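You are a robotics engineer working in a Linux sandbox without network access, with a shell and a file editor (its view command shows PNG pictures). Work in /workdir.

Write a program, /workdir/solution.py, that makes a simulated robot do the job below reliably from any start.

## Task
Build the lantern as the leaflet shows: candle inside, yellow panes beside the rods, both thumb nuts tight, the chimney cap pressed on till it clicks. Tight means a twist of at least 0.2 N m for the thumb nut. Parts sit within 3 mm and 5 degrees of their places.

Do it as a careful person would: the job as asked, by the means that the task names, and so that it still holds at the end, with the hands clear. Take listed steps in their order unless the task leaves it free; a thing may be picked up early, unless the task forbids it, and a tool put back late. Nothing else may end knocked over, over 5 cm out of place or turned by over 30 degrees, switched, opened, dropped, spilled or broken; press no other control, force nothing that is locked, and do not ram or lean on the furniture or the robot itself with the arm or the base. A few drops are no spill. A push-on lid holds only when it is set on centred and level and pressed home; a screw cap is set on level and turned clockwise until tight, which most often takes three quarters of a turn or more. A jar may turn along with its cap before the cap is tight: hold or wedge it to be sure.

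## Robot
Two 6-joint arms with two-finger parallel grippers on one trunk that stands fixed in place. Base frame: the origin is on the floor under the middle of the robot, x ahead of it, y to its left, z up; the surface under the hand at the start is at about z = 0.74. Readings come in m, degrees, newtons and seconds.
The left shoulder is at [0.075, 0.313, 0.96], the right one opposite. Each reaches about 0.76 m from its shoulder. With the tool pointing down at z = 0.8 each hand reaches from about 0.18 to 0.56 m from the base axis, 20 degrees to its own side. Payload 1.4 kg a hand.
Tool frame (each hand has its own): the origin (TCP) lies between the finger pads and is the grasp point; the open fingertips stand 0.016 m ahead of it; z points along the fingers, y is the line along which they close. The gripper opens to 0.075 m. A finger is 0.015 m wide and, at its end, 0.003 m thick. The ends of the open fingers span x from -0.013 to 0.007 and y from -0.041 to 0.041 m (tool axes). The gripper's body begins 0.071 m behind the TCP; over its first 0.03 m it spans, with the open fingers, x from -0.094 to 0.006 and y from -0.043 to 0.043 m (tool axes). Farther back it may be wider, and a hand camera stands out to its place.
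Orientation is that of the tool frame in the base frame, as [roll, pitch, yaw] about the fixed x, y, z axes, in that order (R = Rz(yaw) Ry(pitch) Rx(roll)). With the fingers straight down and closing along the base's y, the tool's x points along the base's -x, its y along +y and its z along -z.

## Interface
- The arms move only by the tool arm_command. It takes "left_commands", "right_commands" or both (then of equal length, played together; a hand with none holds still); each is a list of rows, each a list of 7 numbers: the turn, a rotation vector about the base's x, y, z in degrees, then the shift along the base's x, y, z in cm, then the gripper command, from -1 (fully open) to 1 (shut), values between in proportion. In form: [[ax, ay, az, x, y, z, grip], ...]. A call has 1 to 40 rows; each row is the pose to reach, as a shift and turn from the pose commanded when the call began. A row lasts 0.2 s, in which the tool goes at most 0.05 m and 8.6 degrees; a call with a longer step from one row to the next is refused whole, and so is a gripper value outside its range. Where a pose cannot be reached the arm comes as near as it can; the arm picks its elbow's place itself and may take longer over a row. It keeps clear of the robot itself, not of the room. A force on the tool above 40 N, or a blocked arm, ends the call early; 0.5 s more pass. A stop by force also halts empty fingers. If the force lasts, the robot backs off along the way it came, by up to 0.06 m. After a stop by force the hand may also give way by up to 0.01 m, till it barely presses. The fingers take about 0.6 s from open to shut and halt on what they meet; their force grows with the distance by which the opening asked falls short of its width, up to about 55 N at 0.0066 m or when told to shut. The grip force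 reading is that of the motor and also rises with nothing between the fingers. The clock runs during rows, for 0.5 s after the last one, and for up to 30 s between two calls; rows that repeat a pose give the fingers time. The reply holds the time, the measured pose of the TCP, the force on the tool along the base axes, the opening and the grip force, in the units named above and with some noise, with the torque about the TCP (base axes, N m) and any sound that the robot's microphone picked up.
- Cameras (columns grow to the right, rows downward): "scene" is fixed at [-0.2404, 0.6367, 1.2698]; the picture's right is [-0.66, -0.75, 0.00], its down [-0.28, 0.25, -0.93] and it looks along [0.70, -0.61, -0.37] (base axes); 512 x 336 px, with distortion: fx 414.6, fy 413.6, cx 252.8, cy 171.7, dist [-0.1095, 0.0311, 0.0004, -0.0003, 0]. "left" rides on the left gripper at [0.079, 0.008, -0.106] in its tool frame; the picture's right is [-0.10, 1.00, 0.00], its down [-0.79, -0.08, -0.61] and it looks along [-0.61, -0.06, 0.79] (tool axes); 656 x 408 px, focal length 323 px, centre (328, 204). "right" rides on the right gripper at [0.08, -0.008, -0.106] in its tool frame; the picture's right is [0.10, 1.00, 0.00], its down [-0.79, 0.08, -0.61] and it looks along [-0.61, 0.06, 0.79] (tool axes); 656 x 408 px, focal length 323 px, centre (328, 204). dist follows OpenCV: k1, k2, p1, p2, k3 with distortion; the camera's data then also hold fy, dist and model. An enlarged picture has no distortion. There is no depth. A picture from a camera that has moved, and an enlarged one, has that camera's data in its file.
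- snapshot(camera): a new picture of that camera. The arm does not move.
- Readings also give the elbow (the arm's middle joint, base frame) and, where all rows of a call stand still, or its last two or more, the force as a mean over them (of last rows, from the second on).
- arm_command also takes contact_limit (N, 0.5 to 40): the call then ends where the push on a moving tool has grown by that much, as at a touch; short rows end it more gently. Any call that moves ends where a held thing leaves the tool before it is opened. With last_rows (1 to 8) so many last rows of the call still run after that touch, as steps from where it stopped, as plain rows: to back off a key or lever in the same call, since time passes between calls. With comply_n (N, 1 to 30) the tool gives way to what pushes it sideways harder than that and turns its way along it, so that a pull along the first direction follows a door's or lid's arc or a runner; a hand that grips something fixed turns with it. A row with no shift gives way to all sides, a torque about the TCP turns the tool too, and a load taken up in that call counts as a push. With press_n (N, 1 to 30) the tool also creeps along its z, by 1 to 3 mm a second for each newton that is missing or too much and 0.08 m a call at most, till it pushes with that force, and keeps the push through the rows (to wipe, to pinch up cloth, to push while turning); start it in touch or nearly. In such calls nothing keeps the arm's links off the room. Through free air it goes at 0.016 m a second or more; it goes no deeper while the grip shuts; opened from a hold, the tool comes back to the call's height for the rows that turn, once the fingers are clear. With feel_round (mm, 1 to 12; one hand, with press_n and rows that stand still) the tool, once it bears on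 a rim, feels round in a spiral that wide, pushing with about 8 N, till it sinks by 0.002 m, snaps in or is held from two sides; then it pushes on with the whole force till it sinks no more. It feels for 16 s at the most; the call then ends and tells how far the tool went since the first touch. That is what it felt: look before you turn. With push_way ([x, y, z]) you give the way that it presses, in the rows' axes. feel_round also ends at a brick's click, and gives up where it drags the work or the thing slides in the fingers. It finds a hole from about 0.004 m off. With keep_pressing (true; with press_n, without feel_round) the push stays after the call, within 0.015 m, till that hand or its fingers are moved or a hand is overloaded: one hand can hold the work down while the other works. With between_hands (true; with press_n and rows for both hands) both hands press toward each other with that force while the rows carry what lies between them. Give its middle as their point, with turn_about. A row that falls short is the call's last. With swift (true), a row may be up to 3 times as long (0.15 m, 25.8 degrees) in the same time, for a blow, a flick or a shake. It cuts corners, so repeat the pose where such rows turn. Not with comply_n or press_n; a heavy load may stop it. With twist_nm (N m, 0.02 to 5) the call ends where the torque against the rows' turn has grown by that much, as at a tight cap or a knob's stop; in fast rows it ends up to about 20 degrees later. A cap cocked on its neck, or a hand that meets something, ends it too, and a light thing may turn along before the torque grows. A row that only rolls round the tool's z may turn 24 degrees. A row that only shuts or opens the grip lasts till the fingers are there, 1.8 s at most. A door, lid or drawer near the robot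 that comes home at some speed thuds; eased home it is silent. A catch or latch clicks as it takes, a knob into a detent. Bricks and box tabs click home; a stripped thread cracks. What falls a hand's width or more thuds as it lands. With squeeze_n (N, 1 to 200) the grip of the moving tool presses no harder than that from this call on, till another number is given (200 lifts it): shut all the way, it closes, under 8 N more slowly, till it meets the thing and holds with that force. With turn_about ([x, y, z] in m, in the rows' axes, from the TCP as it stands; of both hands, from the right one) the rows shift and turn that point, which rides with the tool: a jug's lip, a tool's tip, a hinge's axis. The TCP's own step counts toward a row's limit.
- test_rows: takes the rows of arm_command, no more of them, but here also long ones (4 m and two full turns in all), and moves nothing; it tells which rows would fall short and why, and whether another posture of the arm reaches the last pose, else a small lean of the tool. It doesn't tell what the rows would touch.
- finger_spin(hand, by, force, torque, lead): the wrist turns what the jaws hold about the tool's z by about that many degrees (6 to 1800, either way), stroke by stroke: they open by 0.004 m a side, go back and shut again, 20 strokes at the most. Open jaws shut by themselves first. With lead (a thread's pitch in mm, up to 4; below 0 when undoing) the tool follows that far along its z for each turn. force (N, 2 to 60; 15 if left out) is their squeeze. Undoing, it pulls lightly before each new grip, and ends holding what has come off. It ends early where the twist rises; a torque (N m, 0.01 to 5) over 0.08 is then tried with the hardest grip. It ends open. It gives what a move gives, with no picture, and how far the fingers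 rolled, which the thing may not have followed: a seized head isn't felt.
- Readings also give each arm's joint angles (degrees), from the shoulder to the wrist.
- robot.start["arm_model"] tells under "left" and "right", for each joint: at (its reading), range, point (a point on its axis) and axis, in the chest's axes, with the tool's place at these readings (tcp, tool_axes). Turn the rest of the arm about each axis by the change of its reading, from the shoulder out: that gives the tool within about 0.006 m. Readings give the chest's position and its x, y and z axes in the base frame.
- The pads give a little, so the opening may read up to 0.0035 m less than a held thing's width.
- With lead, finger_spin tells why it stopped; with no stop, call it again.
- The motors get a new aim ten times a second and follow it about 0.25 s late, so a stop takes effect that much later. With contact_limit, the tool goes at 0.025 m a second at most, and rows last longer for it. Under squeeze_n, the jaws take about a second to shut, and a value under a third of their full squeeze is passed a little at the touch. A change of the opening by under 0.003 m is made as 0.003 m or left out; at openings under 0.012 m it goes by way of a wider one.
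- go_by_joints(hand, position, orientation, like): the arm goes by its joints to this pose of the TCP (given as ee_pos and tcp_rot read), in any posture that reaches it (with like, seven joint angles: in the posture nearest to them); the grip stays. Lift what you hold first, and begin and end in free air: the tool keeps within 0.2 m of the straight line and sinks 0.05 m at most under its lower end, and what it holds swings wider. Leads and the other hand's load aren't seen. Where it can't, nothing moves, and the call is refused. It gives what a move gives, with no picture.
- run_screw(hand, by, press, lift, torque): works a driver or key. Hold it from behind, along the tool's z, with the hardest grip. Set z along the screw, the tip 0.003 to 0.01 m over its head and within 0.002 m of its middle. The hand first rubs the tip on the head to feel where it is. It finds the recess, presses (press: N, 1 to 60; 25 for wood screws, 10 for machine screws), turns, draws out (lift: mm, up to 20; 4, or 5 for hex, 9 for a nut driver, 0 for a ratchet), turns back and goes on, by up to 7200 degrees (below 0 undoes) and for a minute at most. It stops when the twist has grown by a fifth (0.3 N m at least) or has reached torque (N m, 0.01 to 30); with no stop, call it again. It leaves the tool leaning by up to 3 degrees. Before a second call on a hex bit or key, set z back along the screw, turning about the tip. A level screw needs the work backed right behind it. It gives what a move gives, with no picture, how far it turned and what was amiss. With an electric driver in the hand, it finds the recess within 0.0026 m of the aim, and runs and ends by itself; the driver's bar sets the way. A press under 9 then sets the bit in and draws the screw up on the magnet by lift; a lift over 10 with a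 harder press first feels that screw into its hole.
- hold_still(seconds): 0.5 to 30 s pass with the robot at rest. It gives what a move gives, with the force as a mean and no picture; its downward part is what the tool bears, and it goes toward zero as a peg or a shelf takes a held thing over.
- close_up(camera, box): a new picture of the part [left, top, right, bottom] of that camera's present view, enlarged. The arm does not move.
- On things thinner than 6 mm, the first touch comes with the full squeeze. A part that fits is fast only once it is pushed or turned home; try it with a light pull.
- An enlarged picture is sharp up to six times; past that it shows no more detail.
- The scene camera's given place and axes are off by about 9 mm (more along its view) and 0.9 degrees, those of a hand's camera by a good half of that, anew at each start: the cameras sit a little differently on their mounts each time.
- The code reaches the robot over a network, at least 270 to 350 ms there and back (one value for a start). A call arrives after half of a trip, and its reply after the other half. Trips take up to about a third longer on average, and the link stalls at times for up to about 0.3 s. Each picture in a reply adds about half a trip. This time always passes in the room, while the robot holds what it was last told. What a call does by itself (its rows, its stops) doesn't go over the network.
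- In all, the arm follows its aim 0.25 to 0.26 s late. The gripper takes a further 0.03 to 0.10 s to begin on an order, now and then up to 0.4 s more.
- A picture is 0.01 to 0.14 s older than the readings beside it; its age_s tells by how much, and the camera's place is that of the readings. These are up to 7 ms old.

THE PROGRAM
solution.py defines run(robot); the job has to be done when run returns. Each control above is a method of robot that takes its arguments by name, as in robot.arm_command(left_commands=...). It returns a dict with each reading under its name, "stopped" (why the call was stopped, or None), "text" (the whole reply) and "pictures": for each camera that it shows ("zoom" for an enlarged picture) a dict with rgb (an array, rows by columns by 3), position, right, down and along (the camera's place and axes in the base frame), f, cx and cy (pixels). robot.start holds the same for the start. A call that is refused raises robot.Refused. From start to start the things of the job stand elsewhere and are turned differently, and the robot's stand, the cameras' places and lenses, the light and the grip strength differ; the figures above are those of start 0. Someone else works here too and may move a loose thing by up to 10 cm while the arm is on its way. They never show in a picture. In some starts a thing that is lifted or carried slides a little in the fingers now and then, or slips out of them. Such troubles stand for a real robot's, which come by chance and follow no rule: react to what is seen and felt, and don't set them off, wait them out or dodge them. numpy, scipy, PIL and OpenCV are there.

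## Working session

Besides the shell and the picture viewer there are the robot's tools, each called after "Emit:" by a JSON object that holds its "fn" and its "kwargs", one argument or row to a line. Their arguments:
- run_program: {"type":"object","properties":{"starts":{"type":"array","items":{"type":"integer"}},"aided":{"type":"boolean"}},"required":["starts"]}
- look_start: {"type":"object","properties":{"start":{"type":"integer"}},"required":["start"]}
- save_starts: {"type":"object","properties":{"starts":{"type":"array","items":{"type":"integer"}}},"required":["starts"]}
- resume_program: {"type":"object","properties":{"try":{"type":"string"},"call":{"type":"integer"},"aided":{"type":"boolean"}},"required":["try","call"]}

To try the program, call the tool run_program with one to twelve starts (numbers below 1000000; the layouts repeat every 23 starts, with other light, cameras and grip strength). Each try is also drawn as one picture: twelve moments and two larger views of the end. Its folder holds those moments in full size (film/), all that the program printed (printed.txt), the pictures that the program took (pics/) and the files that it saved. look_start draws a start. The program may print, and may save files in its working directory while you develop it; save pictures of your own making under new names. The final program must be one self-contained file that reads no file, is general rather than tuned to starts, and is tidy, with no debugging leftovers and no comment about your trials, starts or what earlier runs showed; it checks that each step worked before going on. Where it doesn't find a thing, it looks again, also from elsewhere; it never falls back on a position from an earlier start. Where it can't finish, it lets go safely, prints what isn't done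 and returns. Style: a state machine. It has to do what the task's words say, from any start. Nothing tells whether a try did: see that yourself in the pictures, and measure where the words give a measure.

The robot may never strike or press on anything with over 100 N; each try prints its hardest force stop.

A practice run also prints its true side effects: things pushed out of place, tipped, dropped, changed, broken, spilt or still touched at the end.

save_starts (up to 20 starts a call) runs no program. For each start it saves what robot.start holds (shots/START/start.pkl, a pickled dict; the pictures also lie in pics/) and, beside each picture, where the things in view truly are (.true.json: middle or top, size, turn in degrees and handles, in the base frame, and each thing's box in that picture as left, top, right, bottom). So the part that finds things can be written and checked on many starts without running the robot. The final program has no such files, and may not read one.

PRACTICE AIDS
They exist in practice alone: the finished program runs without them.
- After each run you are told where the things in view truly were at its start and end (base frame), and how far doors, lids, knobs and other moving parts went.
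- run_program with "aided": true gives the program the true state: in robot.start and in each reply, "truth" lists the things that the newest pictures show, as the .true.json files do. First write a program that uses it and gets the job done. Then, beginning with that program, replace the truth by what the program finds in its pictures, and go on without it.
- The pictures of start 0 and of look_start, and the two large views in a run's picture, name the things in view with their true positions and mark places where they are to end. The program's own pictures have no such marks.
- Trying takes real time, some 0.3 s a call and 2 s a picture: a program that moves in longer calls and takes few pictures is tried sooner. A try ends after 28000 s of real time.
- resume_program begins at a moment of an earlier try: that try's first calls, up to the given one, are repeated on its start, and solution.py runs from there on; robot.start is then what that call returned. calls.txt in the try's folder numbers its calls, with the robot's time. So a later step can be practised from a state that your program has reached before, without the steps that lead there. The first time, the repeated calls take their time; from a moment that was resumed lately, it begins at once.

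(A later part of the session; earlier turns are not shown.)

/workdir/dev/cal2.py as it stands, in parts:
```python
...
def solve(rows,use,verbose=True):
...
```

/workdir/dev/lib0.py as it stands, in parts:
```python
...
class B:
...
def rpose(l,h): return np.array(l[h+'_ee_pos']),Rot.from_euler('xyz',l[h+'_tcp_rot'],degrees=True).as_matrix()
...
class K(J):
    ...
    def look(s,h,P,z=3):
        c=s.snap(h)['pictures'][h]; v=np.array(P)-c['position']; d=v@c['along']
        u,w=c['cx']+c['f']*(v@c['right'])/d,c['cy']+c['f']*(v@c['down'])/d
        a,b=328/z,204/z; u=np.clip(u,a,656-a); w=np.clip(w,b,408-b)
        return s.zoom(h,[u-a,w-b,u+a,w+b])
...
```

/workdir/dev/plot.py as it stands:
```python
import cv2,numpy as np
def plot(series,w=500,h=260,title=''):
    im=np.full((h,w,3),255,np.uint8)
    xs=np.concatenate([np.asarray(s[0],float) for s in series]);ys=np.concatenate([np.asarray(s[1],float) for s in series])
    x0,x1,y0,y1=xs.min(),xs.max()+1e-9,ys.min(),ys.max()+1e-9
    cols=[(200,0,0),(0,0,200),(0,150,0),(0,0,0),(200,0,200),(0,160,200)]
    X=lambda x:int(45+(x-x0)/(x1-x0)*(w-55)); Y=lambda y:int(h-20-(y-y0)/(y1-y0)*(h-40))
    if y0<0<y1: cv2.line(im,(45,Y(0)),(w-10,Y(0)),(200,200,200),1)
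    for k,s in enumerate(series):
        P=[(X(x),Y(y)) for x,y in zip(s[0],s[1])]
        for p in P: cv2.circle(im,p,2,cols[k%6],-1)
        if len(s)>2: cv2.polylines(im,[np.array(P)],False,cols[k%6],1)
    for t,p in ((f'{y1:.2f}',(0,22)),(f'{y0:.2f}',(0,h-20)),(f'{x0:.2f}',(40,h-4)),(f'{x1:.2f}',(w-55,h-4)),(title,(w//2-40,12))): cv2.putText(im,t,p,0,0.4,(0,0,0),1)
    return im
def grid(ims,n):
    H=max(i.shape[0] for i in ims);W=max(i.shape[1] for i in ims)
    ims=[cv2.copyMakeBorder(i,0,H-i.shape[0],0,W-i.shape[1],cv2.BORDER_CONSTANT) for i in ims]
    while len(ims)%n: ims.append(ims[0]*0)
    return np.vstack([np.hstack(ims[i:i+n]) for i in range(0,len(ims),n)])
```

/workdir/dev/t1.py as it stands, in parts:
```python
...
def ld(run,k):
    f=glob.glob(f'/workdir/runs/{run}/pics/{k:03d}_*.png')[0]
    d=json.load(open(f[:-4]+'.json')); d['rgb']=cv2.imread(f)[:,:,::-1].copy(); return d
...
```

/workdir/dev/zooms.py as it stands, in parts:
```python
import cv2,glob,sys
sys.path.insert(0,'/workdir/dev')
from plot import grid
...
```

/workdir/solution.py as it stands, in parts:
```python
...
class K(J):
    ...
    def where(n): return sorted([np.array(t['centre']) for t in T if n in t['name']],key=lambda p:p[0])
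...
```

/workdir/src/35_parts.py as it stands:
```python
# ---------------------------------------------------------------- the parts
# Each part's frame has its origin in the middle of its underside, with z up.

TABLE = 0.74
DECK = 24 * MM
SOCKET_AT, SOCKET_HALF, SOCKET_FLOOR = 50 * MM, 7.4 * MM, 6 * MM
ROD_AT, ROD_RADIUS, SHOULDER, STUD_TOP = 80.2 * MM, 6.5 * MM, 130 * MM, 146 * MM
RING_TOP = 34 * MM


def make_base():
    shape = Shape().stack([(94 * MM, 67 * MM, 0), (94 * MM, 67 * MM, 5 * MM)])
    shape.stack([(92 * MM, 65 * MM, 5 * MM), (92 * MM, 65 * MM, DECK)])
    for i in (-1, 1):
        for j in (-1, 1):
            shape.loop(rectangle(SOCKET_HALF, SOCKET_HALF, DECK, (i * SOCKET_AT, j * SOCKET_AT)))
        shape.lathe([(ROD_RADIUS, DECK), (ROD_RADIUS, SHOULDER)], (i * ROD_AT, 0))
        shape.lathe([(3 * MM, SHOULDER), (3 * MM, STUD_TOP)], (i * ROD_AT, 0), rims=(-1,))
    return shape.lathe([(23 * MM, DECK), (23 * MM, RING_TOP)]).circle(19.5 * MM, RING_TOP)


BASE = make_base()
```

View /workdir/tmp/a.png

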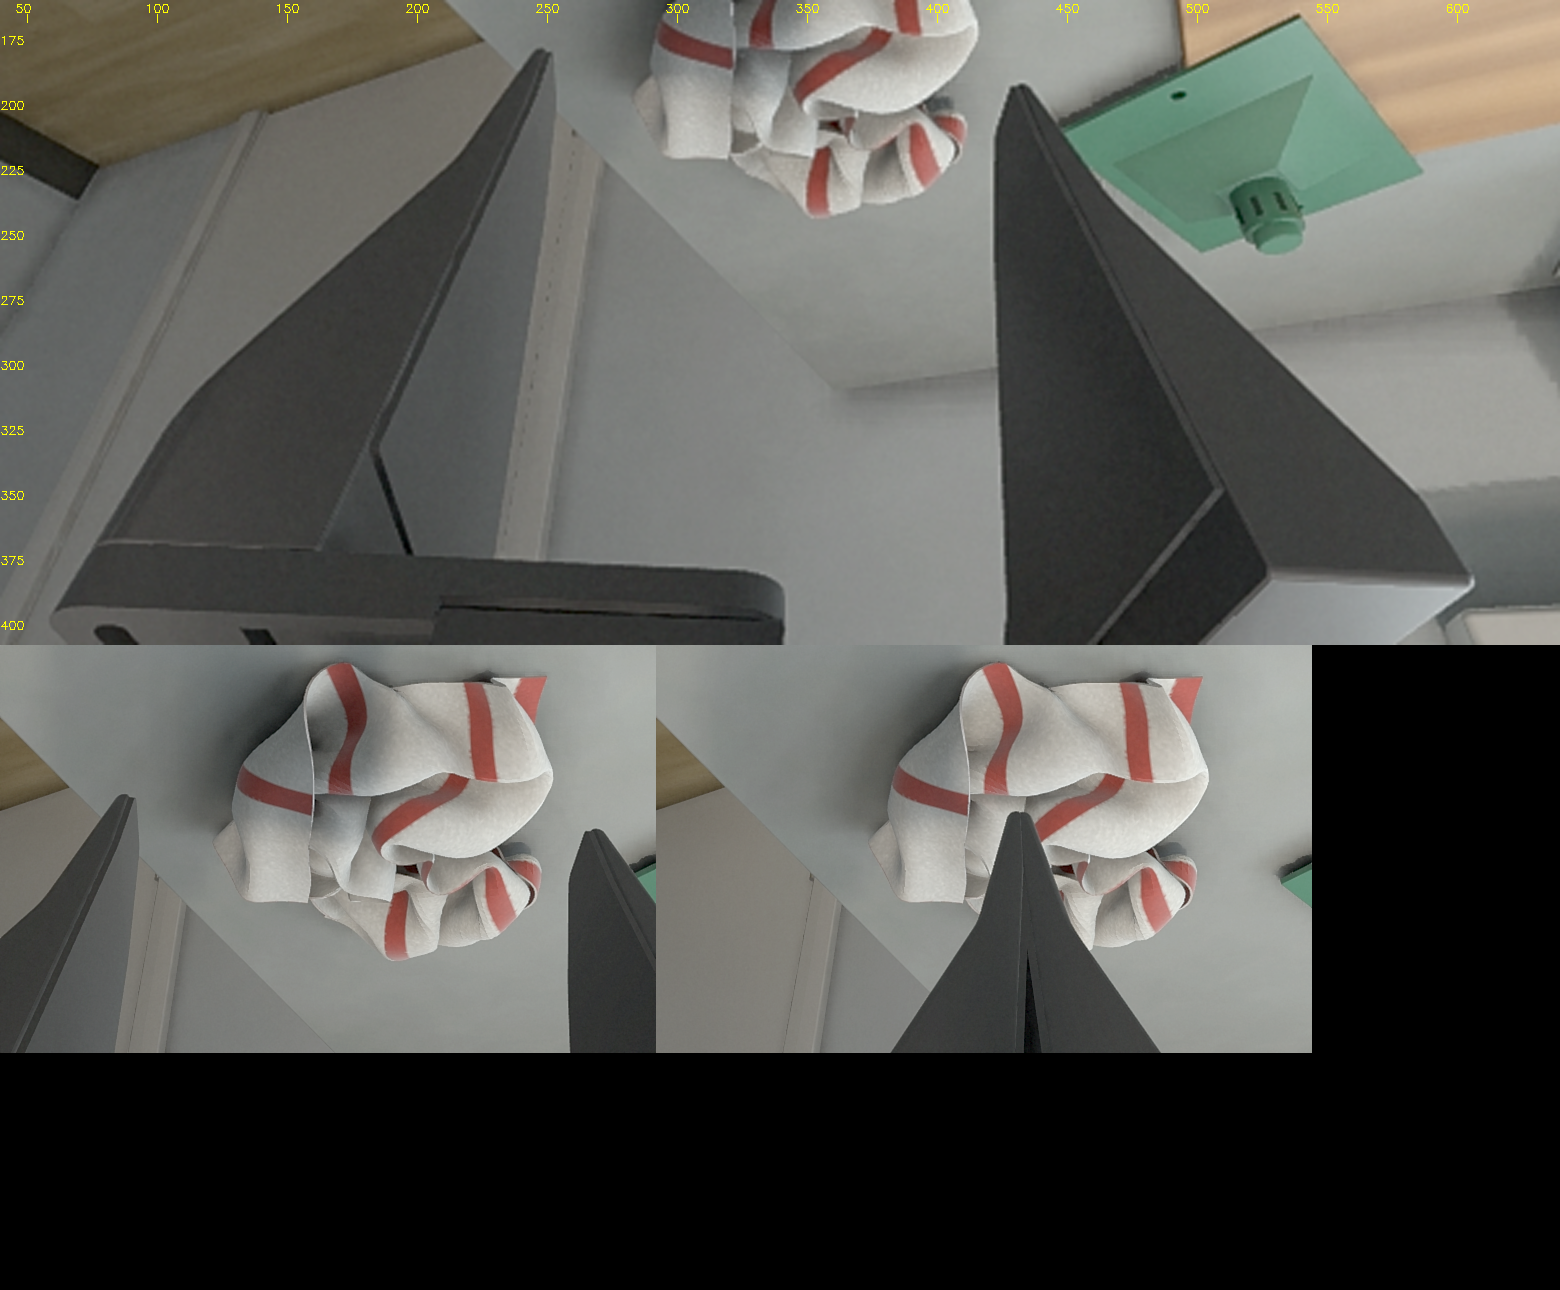

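```bash
cd /workdir; mkdir -p old; cp -r src old/src0; cp dev/base.py old/base0.py
cat > src/00_head.py <<'EOF'
"""Builds the glass lantern of the leaflet."""

import itertools
import math
from collections import namedtuple
from functools import cached_property

import cv2
import numpy as np
from numpy.lib.stride_tricks import sliding_window_view
from scipy.spatial import ConvexHull
from scipy.spatial.transform import Rotation

cv2.setNumThreads(1)
EOF
cat > src/10_geometry.py <<'EOF'
# ---------------------------------------------------------------- geometry
# Lengths are in metres and angles in degrees; a pose is a 4 x 4 matrix.

X, Y, Z = np.eye(3)
MM = 1e-3


def vec(*values):
    return np.array(values, float)


def length(v):
    return float(np.linalg.norm(v))


def unit(v):
    return np.asarray(v, float) / np.linalg.norm(v, axis=-1, keepdims=True)


def level(v):
    """The horizontal part of a vector."""
    return vec(v[0], v[1], 0)


def turn(rotvec):
    """Rotation matrix of a rotation vector."""
    return cv2.Rodrigues(np.radians(np.asarray(rotvec, float)))[0]


def turn_of(R):
    """Rotation vector of a rotation matrix."""
    return Rotation.from_matrix(R[:3, :3]).as_rotvec(degrees=True)


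def pose(p=(0, 0, 0), R=None):
    T = np.eye(4)
    T[:3, 3] = p
    if R is not None:
        T[:3, :3] = R
    return T


def flat_pose(x, y, z, yaw):
    return pose((x, y, z), turn(Z * yaw))


def origin(T):
    return T[:3, 3].copy()


def inverse(T):
    return pose(-T[:3, :3].T @ T[:3, 3], T[:3, :3].T)


def apply(T, points):
    return np.asarray(points, float) @ T[:3, :3].T + T[:3, 3]


def shifted(T, shift):
    return pose(T[:3, 3] + shift, T[:3, :3])


def turned(T, R, about):
    """T turned by the rotation R about a point."""
    return pose(about + R @ (T[:3, 3] - about), R @ T[:3, :3])


def nudged(T, step):
    """T moved by a step (shift, then turn) along and about its own axes."""
    return T @ pose(step[:3], turn(step[3:]))


def step_between(A, B):
    """The step that nudges A onto B."""
    D = inverse(A) @ B
    return np.r_[D[:3, 3], turn_of(D)]


def between(A, B, share):
    return nudged(A, share * step_between(A, B))


def wrap(angle, period=360.0):
    return (angle + period / 2) % period - period / 2


def heading(v):
    return math.degrees(math.atan2(v[1], v[0]))


def yaw_of(T):
    return heading(T[:3, 0])


def toward(azimuth, elevation=0.0):
    a, e = math.radians(azimuth), math.radians(elevation)
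    return vec(math.cos(a) * math.cos(e), math.sin(a) * math.cos(e), math.sin(e))


def angle_between(a, b):
    return math.degrees(math.acos(np.clip(unit(a) @ unit(b), -1, 1)))


def lean_of(T):
    return angle_between(T[:3, 2], Z)


def swing(a, b):
    """The shortest rotation that takes direction a to direction b."""
    axis = np.cross(unit(a), unit(b))
    if length(axis) < 1e-9:
        axis = np.cross(a, X if abs(unit(a)[0]) < 0.9 else Y)
    return turn(unit(axis) * angle_between(a, b))


def spread(shift, angle):
    """The uncertainty of a pose along and about its own axes."""
    return np.r_[np.ones(3) * shift, np.ones(3) * angle]
EOF
cat > src/30_shapes.py <<'EOF'
# ---------------------------------------------------------------- edge models


class Shape:
    """A rigid part as a set of edges, and of convex solids that hide edges and can be hit."""

    def __init__(self):
        self.lines, self.circles, self.cones, self.solids = [], [], [], []

    def path(self, corners):
        self.lines += list(zip(corners, corners[1:]))
        return self

    def loop(self, corners):
        return self.path([*corners, corners[0]])

    def circle(self, radius, z, centre=(0, 0)):
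        self.circles.append((vec(*centre, z), radius))
        return self

    def solid(self, corners):
        planes = np.unique(ConvexHull(corners).equations.round(6), axis=0)
        self.solids.append((np.asarray(corners, float), planes))
        return self

    def stack(self, levels, centre=(0, 0)):
        """A square-cut solid through levels of (half x, half y, z)."""
        rings = np.array([rectangle(a, b, z, centre) for a, b, z in levels])
        self.loop(rings[0]).loop(rings[-1])
        for k in range(4):
            self.path(rings[:, k])
        return self.solid(np.vstack(rings))

    def lathe(self, levels, centre=(0, 0), rims=(0, -1)):
        """A round solid through levels of (radius, z)."""
        for k in rims:
            self.circle(*levels[k], centre)
        for (r0, z0), (r1, z1) in zip(levels, levels[1:]):
            self.cones.append((vec(*centre, z0), r0, vec(*centre, z1), r1))
        spokes = np.array([toward(a) for a in range(0, 360, 20)])
        return self.solid(np.vstack([vec(*centre, z) + r * spokes for r, z in levels]))

    def scaled(self, factor):
        other = Shape()
        other.lines = [(np.multiply(a, factor), np.multiply(b, factor)) for a, b in self.lines]
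        other.circles = [(c * factor, r * factor) for c, r in self.circles]
        other.cones = [tuple(v * factor for v in cone) for cone in self.cones]
        other.solids = [(c * factor, p * (1, 1, 1, factor)) for c, p in self.solids]
        return other

    @cached_property
    def corners(self):
        return np.vstack([corners for corners, _ in self.solids])

    @cached_property
    def middle(self):
        return (self.corners.min(0) + self.corners.max(0)) / 2

    @cached_property
    def radius(self):
        return np.linalg.norm(self.corners - self.middle, axis=1).max()

    def samples(self, eye, spacing):
        """Points on the edges as seen from the eye, and the edges' directions there."""
        points, ways = [], []
        lines = np.array(self.lines + self._outlines(eye), float).reshape(-1, 2, 3)
        spans = lines[:, 1] - lines[:, 0]
        counts = (np.linalg.norm(spans, axis=1) / spacing).astype(int) + 1
        line = np.repeat(np.arange(len(lines)), counts)
        share = (np.arange(len(line)) - (np.cumsum(counts) - counts)[line] + 0.5) / counts[line]
        points.append(lines[line, 0] + share[:, None] * spans[line])
        ways.append(unit(spans)[line])
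        for centre, radius in self.circles:
            a = np.linspace(0, 2 * np.pi, max(10, int(2 * np.pi * radius / spacing)), False)
            points.append(centre + radius * np.column_stack([np.cos(a), np.sin(a), 0 * a]))
            ways.append(np.column_stack([-np.sin(a), np.cos(a), 0 * a]))
        return np.vstack(points), np.vstack(ways)

    def _outlines(self, eye):
        lines = []
        for a, r0, b, r1 in self.cones:
            v = eye - a
            grazing = (r0 + (r1 - r0) * v[2] / (b[2] - a[2])) / max(math.hypot(*v[:2]), 1e-9)
            if abs(grazing) < 1:
                for side in (-1, 1):
                    spoke = toward(heading(v) + side * math.degrees(math.acos(grazing)))
                    lines.append((a + r0 * spoke, b + r1 * spoke))
        return lines

    def hides(self, eye, points, margin):
        """Which points lie behind the solids, these being grown by the margin."""
        hidden = np.zeros(len(points), bool)
        rays = points - eye
        miss = np.linalg.norm(np.cross(unit(rays), self.middle - eye), axis=1)
        near = miss < self.radius + 2 * abs(margin)
        if near.any():
            for _, planes in self.solids:
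                start = planes[:, :3] @ eye + planes[:, 3] - margin
                rate = planes[:, :3] @ rays[near].T
                at = -start[:, None] / np.where(np.abs(rate) < 1e-12, 1e-12, rate)
                enter = np.where(rate < 0, at, 0).max(0)
                leave = np.where(rate >= 0, at, 1).min(0)
                hidden[near] |= enter < np.minimum(leave, 1)
        return hidden

    def distance(self, points):
        """About how far each point lies outside the solids."""
        return np.min([(planes[:, :3] @ points.T + planes[:, 3:]).max(0)
                       for _, planes in self.solids], axis=0)


def rectangle(a, b, z, centre=(0, 0)):
    return vec(*centre, z) + np.array([(a, b, 0), (-a, b, 0), (-a, -b, 0), (a, -b, 0)])
EOF
cat > src/40_vision.py <<'EOF'
# ---------------------------------------------------------------- pictures

LINEAR = ((np.arange(256) / 255) ** 2.2).astype(np.float32)
EDGE_FLOOR = 0.025
DIRECTIONS = 8
PAD = 64

Blocker = namedtuple("Blocker", "shape pose margin")
Fit = namedtuple("Fit", "pose info share count")


class Picture:
    """A picture of a hand camera; place is the camera's pose and slack how far that may be off."""

    def __init__(self, data, place, slack=1.5 * MM):
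        self.rgb = np.ascontiguousarray(np.asarray(data["rgb"])[:, :, :3])
        self.f = float(data["f"])
        self.centre = vec(data["cx"] - 0.5, data["cy"] - 0.5)
        self.size = vec(*self.rgb.shape[1::-1])
        self.place, self.slack = place, slack
        self.clear = np.ones(self.rgb.shape[:2], np.uint8)
        self.fields = {}
        r, g, b = cv2.split(cv2.GaussianBlur(cv2.LUT(self.rgb, LINEAR), (0, 0), 0.8))
        self.tones = cv2.merge([(r + g + b) / 3, 1.2 * (r - g), 0.7 * ((r + g) / 2 - b)])
        self.brightness = cv2.GaussianBlur(self.tones[:, :, 0], (0, 0), 1.0) + 0.02

    @property
    def eye(self):
        return self.place[:3, 3]

    def local(self, points):
        return (np.asarray(points, float) - self.eye) @ self.place[:3, :3]

    def pixels(self, points):
        seen = self.local(points)
        return seen[..., :2] / np.maximum(seen[..., 2:], 1e-3) * self.f + self.centre

    def rays(self, pixels):
        flat = (np.asarray(pixels, float) - self.centre) / self.f
        return np.concatenate([flat, np.ones_like(flat[..., :1])], axis=-1) @ self.place[:3, :3].T

    def at_height(self, pixels, z):
        rays = self.rays(pixels)
        return self.eye + rays * (z - self.eye[2]) / np.minimum(rays[..., 2:], -1e-3)

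    def outline(self, shape, T):
        """The pixels that a shape covers."""
        mask = np.zeros_like(self.clear)
        for corners, _ in shape.solids:
            pixels = self.pixels(apply(T, corners)).clip(-2e4, 2e4)
            cv2.fillConvexPoly(mask, cv2.convexHull(pixels.round().astype(np.int32)), 1)
        return mask

    def mask_out(self, shape, T, margin):
        gap = cv2.distanceTransform(1 - self.outline(shape, T), cv2.DIST_L2, 3)
        self.clear[gap < margin] = 0

    def shows(self, pixels):
        inside = ((pixels > 3) & (pixels < self.size - 4)).all(-1)
        u, v = np.where(inside[..., None], pixels, 0).round().astype(int).T
        return inside & (self.clear[v, u] > 0)

    def edges_near(self, pixels, normals, reach, keep=3):
        """Offsets of the strongest edges along each normal."""
        pitch = max(0.5, reach / 24)
        offsets = np.arange(-reach - pitch, reach + 1.5 * pitch, pitch)
        along = normals[:, None, ::-1] * (1, -1)
        line = pixels[:, None] + normals[:, None] * offsets[:, None]
        profile = sum(sample(self.tones, line + k * along) for k in (-1.5, 0, 1.5)) / 3
        change = np.linalg.norm(np.gradient(profile, pitch, axis=1), axis=2)
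        before, here, after = change[:, :-2], change[:, 1:-1], change[:, 2:]
        strength = here / sample(self.brightness, line[:, 1:-1])
        peak = (here > before) & (here >= after) & (strength > EDGE_FLOOR)
        peak &= strength > 0.2 * strength.max(1, keepdims=True)
        bend = np.minimum(before - 2 * here + after, -1e-9)
        place = offsets[1:-1] + 0.5 * pitch * (before - after) / bend
        best = np.argsort(-strength * peak, axis=1)[:, :keep]
        return np.take_along_axis(np.where(peak, place, 1e6), best, 1)

    @cached_property
    def edges(self):
        """Strength (0 to 1) and direction of the edge at each pixel."""
        gx = cv2.Sobel(self.tones, cv2.CV_32F, 1, 0, scale=1 / 8)
        gy = cv2.Sobel(self.tones, cv2.CV_32F, 0, 1, scale=1 / 8)
        xx, yy, xy = (np.einsum("ijk,ijk->ij", a, b) for a, b in ((gx, gx), (gy, gy), (gx, gy)))
        strength = np.sqrt(xx + yy) / self.brightness
        strength = np.clip((strength - EDGE_FLOOR) / (3 * EDGE_FLOOR), 0, 1) * self.clear
        return strength, np.arctan2(2 * xy, xx - yy)

    def field(self, scale):
        """For each direction a shrunken map that is high on its edges and zero on average."""
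        if scale not in self.fields:
            strength, doubled = self.edges
            maps = []
            for k in range(DIRECTIONS):
                m = strength * np.clip(3 * np.cos(doubled - 2 * np.pi * k / DIRECTIONS) - 1.6, 0, 1)
                if scale > 1:
                    m = cv2.dilate(m, np.ones((scale, scale), np.uint8))
                    m = cv2.resize(m, None, fx=1 / scale, fy=1 / scale, interpolation=cv2.INTER_AREA)
                m = cv2.GaussianBlur(m, (0, 0), 0.7) - 0.7 * cv2.blur(m, (11, 11))
                maps.append(np.pad(m, 2 * PAD))
            self.fields[scale] = np.array(maps, np.float32)
        return self.fields[scale]


def sample(image, pixels):
    return cv2.remap(image, pixels.astype(np.float32), None, cv2.INTER_LINEAR,
                     borderMode=cv2.BORDER_REPLICATE)


def facing_edges(picture, shape, T, blockers=(), spacing=6.0):
    """Points and directions (in the shape's frame) of the edges that nothing hides."""
    eye = apply(inverse(T), picture.eye)
    points, ways = shape.samples(eye, spacing * length(shape.middle - eye) / picture.f)
    keep = ~shape.hides(eye, points, -0.12 * MM) & (picture.local(apply(T, points))[:, 2] > 0.02)
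    keep &= np.abs((ways * unit(points - eye)).sum(1)) < 0.985
    points, ways = points[keep], ways[keep]
    for other in blockers:
        back = inverse(other.pose)
        keep = ~other.shape.hides(apply(back, picture.eye), apply(back @ T, points), other.margin)
        points, ways = points[keep], ways[keep]
    return points, ways


def edge_pixels(picture, T, points, ways):
    pixels = picture.pixels(apply(T, points))
    along = unit(picture.pixels(apply(T, points + 1e-4 * ways)) - pixels + 1e-12)
    return pixels, along[:, ::-1] * (1, -1)


def search(picture, shape, guesses, reach, scale=2, blockers=(), keep_height=True):
    """Slide each guessed pose over the picture by up to reach pixels; (score, pose), best first."""
    span = int(np.clip(reach / scale, 1, PAD))
    windows = sliding_window_view(picture.field(scale), (2 * span + 1,) * 2, axis=(1, 2))
    found = []
    for T in guesses:
        points, ways = facing_edges(picture, shape, T, blockers, spacing=3.0 * scale)
        pixels, normals = edge_pixels(picture, T, points, ways)
        near = ((pixels > -span * scale) & (pixels < picture.size + (span - 2) * scale)).all(1)
        if near.sum() < 8:
            continue
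        u, v = ((pixels[near] + 0.5) / scale + 2 * PAD - span).astype(int).T
        k = np.round(np.arctan2(*normals[near].T[::-1]) / np.pi * DIRECTIONS).astype(int)
        scores = windows[k % DIRECTIONS, v, u].sum(0) / len(points)
        row, column = np.unravel_index(scores.argmax(), scores.shape)
        middle = apply(T, shape.middle)
        pixel = picture.pixels(middle) + (vec(column, row) - span) * scale
        if keep_height:
            moved = picture.at_height(pixel, middle[2])
        else:
            moved = picture.eye + unit(picture.rays(pixel)) * length(middle - picture.eye)
        found.append((float(scores.max()), shifted(T, moved - middle)))
    return sorted(found, key=lambda f: -f[0])


class EdgeMatch:
    """A shape's edge points paired with the edges that one picture shows near them."""

    def __init__(self, picture, shape, T, blockers, reach):
        points, ways = facing_edges(picture, shape, T, blockers)
        pixels, normals = edge_pixels(picture, T, points, ways)
        shown = picture.shows(pixels)
        self.picture, self.points, self.normals = picture, points[shown], normals[shown]
        self.targets = np.zeros((0, 1))
        if shown.any():
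            offsets = picture.edges_near(pixels[shown], self.normals, reach)
            self.targets = (pixels * normals).sum(1)[shown, None] + offsets

    def misses(self, T):
        here = (self.picture.pixels(apply(T, self.points)) * self.normals).sum(1)
        gaps = self.targets - here[:, None]
        return gaps[np.arange(len(gaps)), np.abs(gaps).argmin(1)]

    def rates(self, T):
        """Pixels that each point moves along its normal for a unit step of the pose."""
        seen = self.picture.local(apply(T, self.points))
        inward = -(self.normals * seen[:, :2]).sum(1) / seen[:, 2]
        push = np.column_stack([self.normals, inward]) * self.picture.f / seen[:, 2:]
        push = push @ self.picture.place[:3, :3].T @ T[:3, :3]
        return np.hstack([push, np.radians(np.cross(self.points, push))])

    def equations(self, T, width):
        rates, misses = self.rates(T), self.misses(T)
        weights = 1 / (1 + (misses / width) ** 2) ** 2 / max(width, 1.5) ** 2
        return rates.T @ (rates * weights[:, None]), rates.T @ (weights * misses)


def firmness(picture, shape, T):
    """How firmly a picture binds a pose, given its camera's slack and the doubt in its depth."""
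    sight = apply(inverse(T), picture.eye) - shape.middle
    doubt = np.diag(np.square(spread(picture.slack, 0.1 + 100 * picture.slack)))
    doubt[:3, :3] += np.outer(sight, sight) * (0.12 * MM / shape.radius) ** 2
    return np.linalg.inv(doubt)


def fit_edges(pictures, shape, T, doubt, blockers=(), reaches=(10, 5, 3), prior=None):
    """Refine the pose T so that the shape's edges meet those in the pictures.

    doubt is the spread of the prior pose, which is T unless given."""
    prior = T if prior is None else prior
    stiffness = np.diag(1 / np.square(doubt))
    firm = [firmness(picture, shape, T) for picture in pictures]
    slips = [np.zeros(6) for _ in pictures]
    for reach in reaches:
        matches = [EdgeMatch(picture, shape, nudged(T, slip), blockers, reach)
                   for picture, slip in zip(pictures, slips)]
        for width in np.geomspace(reach * 0.7, max(0.7, reach * 0.2), 5):
            info, pull, parts = np.zeros((6, 6)), stiffness @ step_between(T, prior), []
            for match, slip, C in zip(matches, slips, firm):
                H, b = match.equations(nudged(T, slip), width)
                give, b = np.linalg.inv(H + C), b + H @ slip
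                info, pull = info + C @ give @ H, pull + C @ give @ b
                parts.append((give @ b, give @ H))
            step = np.linalg.solve(info + stiffness, pull)
            T, slips = nudged(T, step), [a - B @ step for a, B in parts]
    misses = np.concatenate([m.misses(nudged(T, slip)) for m, slip in zip(matches, slips)])
    return Fit(T, info, float((np.abs(misses) < 1.3).sum() / max(len(misses), 1)), len(misses))
EOF
mv src/35_parts.py old/
cat > dev/base.py <<'EOF'
import glob,pickle,json,sys,os,time
for _f in sorted(glob.glob('/workdir/src/*.py')): exec(compile(open(_f).read(),_f,'exec'))
sys.path.insert(0,'/workdir/dev')
from plot import plot,grid
np.set_printoptions(precision=4,suppress=True,linewidth=200)
def campose(p): return pose(p['position'],Rotation.from_matrix(np.c_[p['right'],p['down'],p['along']]).as_matrix())
def loadpic(run,k):
    f=glob.glob(f'/workdir/runs/{run}/pics/{k:03d}_*.png')[0]
    d=json.load(open(f[:-4]+'.json')); d['rgb']=cv2.imread(f)[:,:,::-1].copy(); return d
def pic(run,k,slack=.002):
    d=loadpic(run,k); return Picture(d,campose(d),slack)
def draw(pic,items,sc=1,flip=True,txt='',sp=5):
    im=cv2.resize(pic.rgb[:,:,::-1],None,fx=sc,fy=sc,interpolation=cv2.INTER_CUBIC if sc>=1 else cv2.INTER_AREA)
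    cols=[(0,0,255),(255,0,255),(255,128,0),(255,255,255),(0,255,255)]
    for i,it in enumerate(items):
        shape,T=it[:2]; P,W=facing_edges(pic,shape,T,it[2] if len(it)>2 else (),sp/min(sc,1))
        U=pic.pixels(apply(T,P))
        for u in U[pic.shows(U)]: 
            v=(u+0.5)*sc-0.5
            cv2.circle(im,(int(round(v[0]*16)),int(round(v[1]*16))),10,cols[i%5],-1,cv2.LINE_AA,4)
    if flip: im=im[::-1,::-1].copy()
    cv2.putText(im,txt,(3,14),0,0.5,(0,255,255),1)
    return im
def show(ims,n,f='a'): cv2.imwrite(f'/workdir/tmp/{f}.png',grid(ims,n))
def bundle(make,params,views,fixed=(),reaches=(10,6,4,3,2),prior=None,psd=1.0):
    """views: list of [[(picture,key,offset)],T,blockers]; make(key,**params) (mm); fits parameters and poses"""
    names=[k for k in params if k not in fixed]; p0=dict(params)
    for reach in reaches:
        cache={}
        def shp(key,k=None,e=0):
            if (key,k,e) not in cache: cache[key,k,e]=make(key,**({**params,k:params[k]+e} if k else params))
            return cache[key,k,e]
        data=[]
        for vi,(pics,T,others) in enumerate(views):
            for pic,key in pics:
                sh=shp(key); eye=apply(inverse(T),pic.eye); sp=6*length(sh.middle-eye)/pic.f
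                P,W=sh.samples(eye,sp); px,n=edge_pixels(pic,T,P,W)
                keep=pic.shows(px)&~sh.hides(eye,P,-0.12e-3)&(np.abs((W*unit(P-eye)).sum(1))<.985)
                for o in others:
                    bk=inverse(o.pose); keep&=~o.shape.hides(apply(bk,pic.eye),apply(bk@T,P),o.margin)
                if not keep.any(): continue
                px,n=px[keep],n[keep]; off=pic.edges_near(px,n,reach)
                off=np.take_along_axis(off,np.abs(off).argmin(1)[:,None],1)[:,0]
                m=EdgeMatch.__new__(EdgeMatch); m.picture,m.points,m.normals=pic,P[keep],n
                Jp=m.rates(T); Js=[]
                for k in names:
                    for e in (1e-4,-1e-4):
                        P2,_=shp(key,k,e).samples(eye,sp)
                        if len(P2)==len(P): break
                    Js.append(((pic.pixels(apply(T,P2[keep]))-px)*n).sum(1)/e if len(P2)==len(P) else 0*off)
                ok=np.abs(off)<1e3; data.append((vi,np.c_[Jp,np.array(Js).T][ok],off[ok]))
        nv=6*len(views); x=np.zeros(nv+len(names))
        for it in range(8):
            H=np.diag(np.r_[np.tile(1/np.square(prior[1]) if prior else [1e4]*3+[0.1]*3,len(views)),[1/psd**2]*len(names)]); b=np.zeros(len(x))
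            if prior: b[:nv]=np.diag(H)[:nv]*np.concatenate([step_between(v[1],t) for v,t in zip(views,prior[0])])
            R=[]
            for vi,J,r in data:
                ix=np.r_[6*vi:6*vi+6,nv:len(x)]; e=r-J@x[ix]; R.append(e)
                w=1/(1+(e/max(0.6,reach*0.25))**2)**2; H[np.ix_(ix,ix)]+=J.T@(J*w[:,None]); b[ix]+=J.T@(w*r)
            x=np.linalg.solve(H,b)
        for vi,v in enumerate(views): v[1]=nudged(v[1],x[6*vi:6*vi+6])
        for k,d in zip(names,x[nv:]): params[k]+=d
    sd=np.sqrt(np.diag(np.linalg.inv(H)))[nv:]
    print('median resid %.2f'%np.median(np.abs(np.concatenate(R))),' '.join(f'{k}={params[k]:.2f}({s:.2f})' for k,s in zip(names,sd)))
    return params
EOF
cat > dev/fitfinger.py <<'EOF'
from base import *
import lib0
def make(op,fx=5,tz=16,t0=0,t1=3,ky=7,kz=-5,kx=5,oy=26,oz=-50,ox=5,ry=26,rz=-64,rx=5,bx=-9,bz=15,by=0,cx=-50,cz=-28,cy=0,iy=4):
    S=Shape()
    for s in (-1,1):
        f=lambda *P:[vec(x,s*(y+op/2),z) for x,y,z in P]
        S.path(f((cx,cy,cz),(bx,by,bz),(fx,t0,tz),(fx,t1,tz),(kx,ky,kz),(ox,oy,oz),(rx,ry,rz),(rx,iy,rz)))
        S.solid(f((fx-1,t0+.5,tz-1),(kx-1,ky-.5,kz),(ox-1,oy-3,oz),(ox-1,2,oz),(bx,.5,bz-1),(cx+1,.5,cz-1),(cx,5,oz)))
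    return S.scaled(MM)
import inspect
params={k:float(v.default) for k,v in list(inspect.signature(make).parameters.items())[1:]}
def rel(r,h,d):
    return Picture(d,inverse(pose(*lib0.rpose(r,h)))@campose(d),0.00005)
views=[]
for run in ('009_start1','009_start2','009_start12'):
    L=pickle.load(open(f'../runs/{run}/log.pkl','rb'))
    for h in ('left','right'):
        pics=[]
        for i,(n,r) in enumerate(L[:-8]):
            if n=='snap' and h in r['pictures'] and L[i-1][0]=='path':
                op=round(L[i-1][1][h+'_opening']*1e3,1)
                if op>10: pics.append((rel(L[i-1][1],h,r['pictures'][h]),op)); pics.append((rel(L[i-1][1],h,L[i+1][1]['pictures']['zoom']),op))
        print(run,h,[p[1] for p in pics]); views.append([pics,np.eye(4),()])
    del L
for s in range(23):
    st=pickle.load(open(f'../shots/{s}/start.pkl','rb'))
    for h in ('left','right'): views.append([[(rel(st,h,st['pictures'][h]),75.0)],np.eye(4),()])
def refit(vs,coarse):
  for v in vs:
    p,op=[x for x in v[0] if x[0].f<400][-1]; sh=make(op,**params); T=v[1]
    if coarse: T=search(p,sh,[pose((0,0,z))@pose((0,0,0)) for z in (-.006,0,.006)],30,4,keep_height=False)[0][1]
    f=fit_edges([p],sh,T,spread(.004,.6),reaches=(20,12,6,3),prior=np.eye(4)); v[1]=f.pose; print('%.2f'%f.share,end=' ')
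  print()
refit(views[:6],True)
pr=lambda vs:([np.eye(4)]*len(vs),spread(.003,.4))
bundle(make,params,views[:6],reaches=(16,12,10,6,4,3),prior=pr(views[:6]),psd=3)
refit(views[6:],True)
bundle(make,params,views,reaches=(6,4,3,3,2),prior=pr(views),psd=3)
refit(views[6:],False)
E=np.array([step_between(np.eye(4),v[1])*[1e3,1e3,1e3,1,1,1] for v in views]); print(E.mean(0),E.std(0)); print(E[:6].round(2))
show([draw(v[0][k][0],[(make(v[0][k][1],**params),v[1])],1,False) for v,k in ((views[1],-2),(views[1],-1),(views[0],2),(views[10],0))],2)
EOF
cd dev; time python fitfinger.py
```

```text
009_start1 left [56.2, 56.2, 37.8, 37.8, 19.1, 19.1, 74.5, 74.5]
009_start1 right [56.2, 56.2, 37.8, 37.8, 19.1, 19.1, 74.9, 74.9]
009_start2 left [56.2, 56.2, 37.8, 37.8, 19.1, 19.1, 74.9, 74.9]
009_start2 right [56.2, 56.2, 37.8, 37.8, 19.1, 19.1, 74.9, 74.9]
009_start12 left [56.0, 56.0, 37.9, 37.9, 19.0, 19.0, 75.0, 75.0]
009_start12 right [56.0, 56.0, 37.9, 37.9, 19.0, 19.0, 75.0, 75.0]
0.51 0.51 0.45 0.65 0.61 0.41 
median resid 0.37 fx=4.12(0.89) tz=12.15(0.89) t0=-0.01(0.02) t1=2.80(0.02) ky=7.63(0.03) kz=-15.31(0.89) kx=4.44(0.88) oy=23.99(0.11) oz=-54.66(0.92) ox=4.75(0.90) ry=23.17(0.16) rz=-67.41(0.90) rx=7.59(0.92) bx=-9.07(0.89) bz=11.22(0.90) by=-0.15(0.02) cx=-45.20(2.05) cz=-32.43(2.37) cy=1.15(0.09) iy=4.00(3.00)
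0.91 0.93 0.92 0.87 0.92 0.87 0.94 0.60 0.91 0.90 0.85 0.88 0.92 0.91 0.92 0.93 0.91 0.88 0.90 0.89 0.88 0.89 0.89 0.96 0.92 0.92 0.86 0.92 0.86 0.92 0.88 0.92 0.55 0.96 0.92 0.88 0.86 0.88 0.88 0.89 0.93 0.92 0.90 0.89 0.93 0.84 
median resid 0.24 fx=5.48(0.40) tz=14.16(0.41) t0=-0.03(0.02) t1=2.80(0.02) ky=7.60(0.03) kz=-13.16(0.41) kx=5.71(0.40) oy=25.18(0.08) oz=-54.97(0.41) ox=5.69(0.41) ry=23.16(0.15) rz=-64.87(0.41) rx=7.72(0.44) bx=-8.17(0.41) bz=13.04(0.42) by=-0.19(0.02) cx=-45.18(1.93) cz=-32.44(2.34) cy=1.27(0.09) iy=4.00(3.00)
0.95 0.93 0.92 0.91 0.93 0.89 0.96 0.94 0.90 0.94 0.86 0.87 0.93 0.91 0.94 0.94 0.90 0.86 0.88 0.91 0.90 0.91 0.91 0.97 0.90 0.94 0.91 0.91 0.85 0.93 0.91 0.94 0.92 0.95 0.91 0.88 0.91 0.91 0.90 0.92 0.94 0.90 0.89 0.90 0.95 0.85 
[-0.0625  0.4413  0.2061  0.0018  0.0351 -0.0134] [3.6576 2.8818 5.2686 0.2744 0.2862 0.2378]
[[-4.65 -0.25 -0.06  0.08 -0.3   0.07]
 [-2.67  5.75 -8.41 -0.04  0.19 -0.81]
 [ 0.7  -0.91 -3.32 -0.02 -0.16 -0.28]
 [-4.63 -1.24 -3.24 -0.27 -0.43 -0.47]
 [ 0.47 -4.61  4.02  0.73  0.05  0.16]
 [ 3.71 -1.23 -2.38  0.1  -0.02  0.19]]
real	0m16.685s
user	0m10.364s
sys	0m6.530s
```

View /workdir/tmp/a.png

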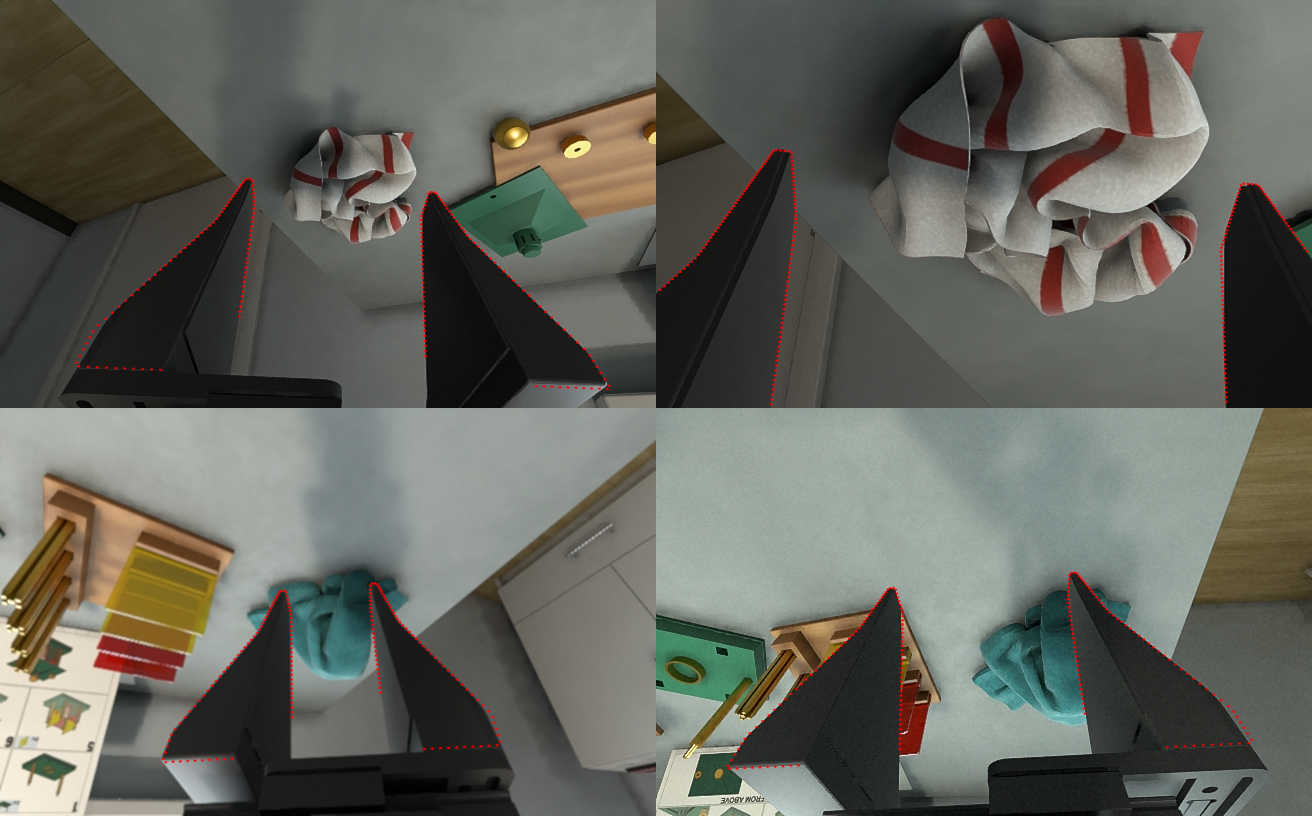

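```bash
cd /workdir; cat > src/35_parts.py <<'EOF'
# ---------------------------------------------------------------- the parts
# Each part's frame has its origin in the middle of its underside, with z up.
# The shapes are drawn in millimetres.

TABLE = 0.74
SIDES = (-1, 1)
QUARTERS = list(itertools.product(SIDES, SIDES))


def make_base():
    shape = Shape().stack([(94, 67, 0), (94, 67, 5)]).stack([(92, 65, 5), (92, 65, 24)])
    for i, j in QUARTERS:
        shape.loop(rectangle(7.4, 7.4, 24, (50 * i, 50 * j)))
    for i in SIDES:
        shape.lathe([(6.5, 24), (6.5, 130)], (80.2 * i, 0))
        shape.lathe([(3, 130), (3, 146)], (80.2 * i, 0), rims=(-1,))
    return shape.lathe([(23, 24), (23, 34)]).circle(19.5, 34).scaled(MM)


def make_hand(opening):
    """The gripper in its tool frame; its edges are those that its own camera sees."""
    shape = Shape()
    for side in SIDES:
        def finger(*corners):
            return [vec(x, side * (y + opening / MM / 2), z) for x, y, z in corners]
        tip = (-8.2, -0.2, 14), (5.5, 0, 15.2), (5.5, 2.8, 15.2)
        shape.path(finger((-45.2, 1.3, -31.4), *tip, (5.7, 7.6, -12.2), (5.7, 25.2, -54)))
        shape.path(finger((7.7, 20, -63.9), (7.7, 4, -63.9)))
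        knuckle = (5.6, 0.3, -12.2), (5.6, 7.5, -12.2), (-29, 1, -12.2), (-29, 6, -12.2)
        shape.solid(finger(*tip, (-8.2, 2.7, 14), *knuckle))
        shape.solid(finger(*knuckle, (5.6, 25, -54), (7.5, 24, -63), (7.5, 4, -63),
                           (-66, 2, -55), (-70, 22, -63)))
    wide = max(43, opening / MM / 2 + 25)
    shape.solid(np.vstack([rectangle(51, wide, z, (-44, 0)) for z in (-66, -101)]))
    shape.solid(np.vstack([rectangle(34, 34, z, (-44, 0)) for z in (-101, -200)]))
    return shape.scaled(MM)


BASE = make_base()
EOF
cat > dev/fitparts.py <<'EOF'
from base import *
import lib0,inspect
def defaults(make): return {k:float(v.default) for k,v in list(inspect.signature(make).parameters.items())[1:]}
HAND=make_hand(.075)
def hpic(run,k,slack=.0001):
    d=loadpic(run,k); p=Picture(d,campose(d),slack)
    ts=[f for f in sorted(glob.glob(f'/workdir/runs/{run}/pics/*.json')) if int(f.split('/')[-1][:3])<=k and 'zoom' not in f and 'true' not in f][-1]
    sg=1 if 'left' in ts else -1
    r=unit([-.10*sg,1,0]);a=unit([-.61,-.06*sg,.79]); M=pose([.0795,.008*sg,-.106],Rotation.from_matrix(np.c_[r,np.cross(a,r),a]).as_matrix())
    p.mask_out(HAND,p.place@inverse(M),p.f*.03); return p
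def locate(p,sh,guesses,reach=120,scale=4,doubt=spread(.01,4)):
    c=search(p,sh,guesses,reach,scale,keep_height=False)[:4]
    fs=[fit_edges([p],sh,T,doubt,reaches=(16,10,6,3)) for _,T in c]
    return max(fs,key=lambda f:f.share)
def around(T,p,ds=(-.015,0,.015)): return [shifted(T,unit(origin(T)-p.eye)*d) for d in ds]
def run(make,sets,fixed=(),psd=1.0,reaches=(12,10,8,6,4,3,3,2),scale=4,reach=200,sc=.6,n=4):
    params=defaults(make); views=[]
    for r,ks,gs in sets:
        for k in ks:
            p=hpic(r,k); f=locate(p,make(0,**params),[g for T in gs for g in around(T,p)],reach,scale); views.append([[(p,0)],f.pose,()]); print('%.2f'%f.share,end=' ')
    print(); bundle(make,params,views,fixed,reaches,psd=psd)
    show([draw(v[0][0][0],[(make(0,**params),v[1])],sc,sp=4) for v in views],n); return params,views
def roof(_,t=4,hx=80,hr=3.8,a=60,b=58,c=16,pz=26,cr=15,cz=50,sr=12,sz=59,tr=10,L=94,W=67):
    S=Shape().stack([(L,W,0),(L,W,t)]).stack([(a,b,t),(c,c,pz)]).lathe([(cr,pz),(cr,cz)]).lathe([(sr,cz),(sr,sz),(tr,62)],rims=(0,2))
    for i in SIDES: S.circle(hr,t,(hx*i,0))
    return S.scaled(MM)
def nut(_,r=12.8,z=4,hr=3.2,cr=6.5,H=15):
    return Shape().lathe([(r,z),(r,H)]).circle(hr,H).lathe([(cr,0),(cr,z)],rims=(0,)).scaled(MM)
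def cap(_,r=17,z1=13,r2=11.5,z2=22,r3=5,H=24):
    return Shape().lathe([(r,0),(r,z1),(r2,z2),(r3,H)],rims=(0,1,2)).scaled(MM)
def candle(_,r=19,r0=18.8,r1=18,H=60,z1=58.5):
    return Shape().lathe([(r0,0),(r,1.5),(r,z1),(r1,H)],rims=(0,3)).scaled(MM)
def dirs(n):
    k=np.arange(n)+.5; z=1-1.1*k/n; a=k*2.39996; return np.c_[np.sqrt(1-z*z)*np.cos(a),np.sqrt(1-z*z)*np.sin(a),z]
def anyway(c,h,n=60): return [pose(np.array(c)-d*h/2,swing(Z,d)) for d in dirs(n)]
if __name__=='__main__':
  w=sys.argv[1]
  if w=='roof': run(roof,[('008_start1',(124,127),[flat_pose(.632,-.312,.75,-157)]),('011_start3',(45,49),[flat_pose(.644,-.244,.75,98)]),('011_start7',(40,44,47),[flat_pose(.638,-.214,.75,4)])],('L','W'),psd=3,reach=120,sc=.8,n=2)
  if w=='nut': run(nut,[('011_start3',(19,23,27),[flat_pose(.419,-.193,.74,0)]),('012_start12',(8,11,15,18),[pose((.4455,-.242,.7525),swing(Z,-X))]),('012_start21',(15,18),[pose((.448,-.278,.7475),swing(Z,toward(180,37)))])],('r',),reach=250)
  if w=='cap': run(cap,[('011_start3',(8,12,16),[flat_pose(.489,-.341,.74,0)]),('011_start7',(8,11,15),anyway((.457,-.327,.759),.024,100)[:30])],('r','H','r3'),reach=250,n=3,sc=.8)
  if w=='candle': run(candle,[('011_start3',(31,34,38),[flat_pose(.524,-.171,.75,0)]),('011_start7',(30,33,37),[pose((.584,-.093,.759),swing(Z,Y))]),('012_start12',(22,25,29,32),[pose((.478,-.137,.759),swing(Z,Y))])],('r','z1'),reach=200)
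EOF
cd dev; for w in roof nut cap candle; do python fitparts.py $w; cp ../tmp/a.png ../tmp/$w.png; done; python - <<'EOF'
import cv2,numpy as np
ims=[cv2.imread(f'../tmp/{w}.png') for w in ('nut','cap','candle')]
from plot import grid
cv2.imwrite('../tmp/a.png',cv2.resize(np.vstack([cv2.resize(i,(1570,i.shape[0])) for i in ims]),None,fx=.8,fy=.8,interpolation=cv2.INTER_AREA))
EOF
```

```text
0.52 0.52 0.63 0.60 0.67 0.77 0.67 
median resid 0.20 t=3.49(0.08) hx=79.98(0.12) hr=3.97(0.08) a=56.35(0.11) b=56.18(0.03) c=17.08(0.03) pz=27.50(0.06) cr=15.07(0.03) cz=49.58(0.09) sr=11.32(0.06) sz=58.12(1.20) tr=10.30(0.04)
0.76 0.72 0.68 0.67 0.74 0.75 0.79 0.82 0.73 
median resid 0.32 z=5.08(0.06) hr=3.33(0.02) cr=7.03(0.07) H=15.24(0.06)
0.79 0.74 0.71 0.73 0.59 0.71 
median resid 0.52 z1=13.07(0.06) r2=11.49(0.02) z2=21.75(0.07)
0.69 0.83 0.82 0.90 0.93 0.69 0.94 0.72 0.80 0.76 
median resid 0.17 r0=17.46(0.05) r1=18.51(0.05) H=59.73(0.08)
```

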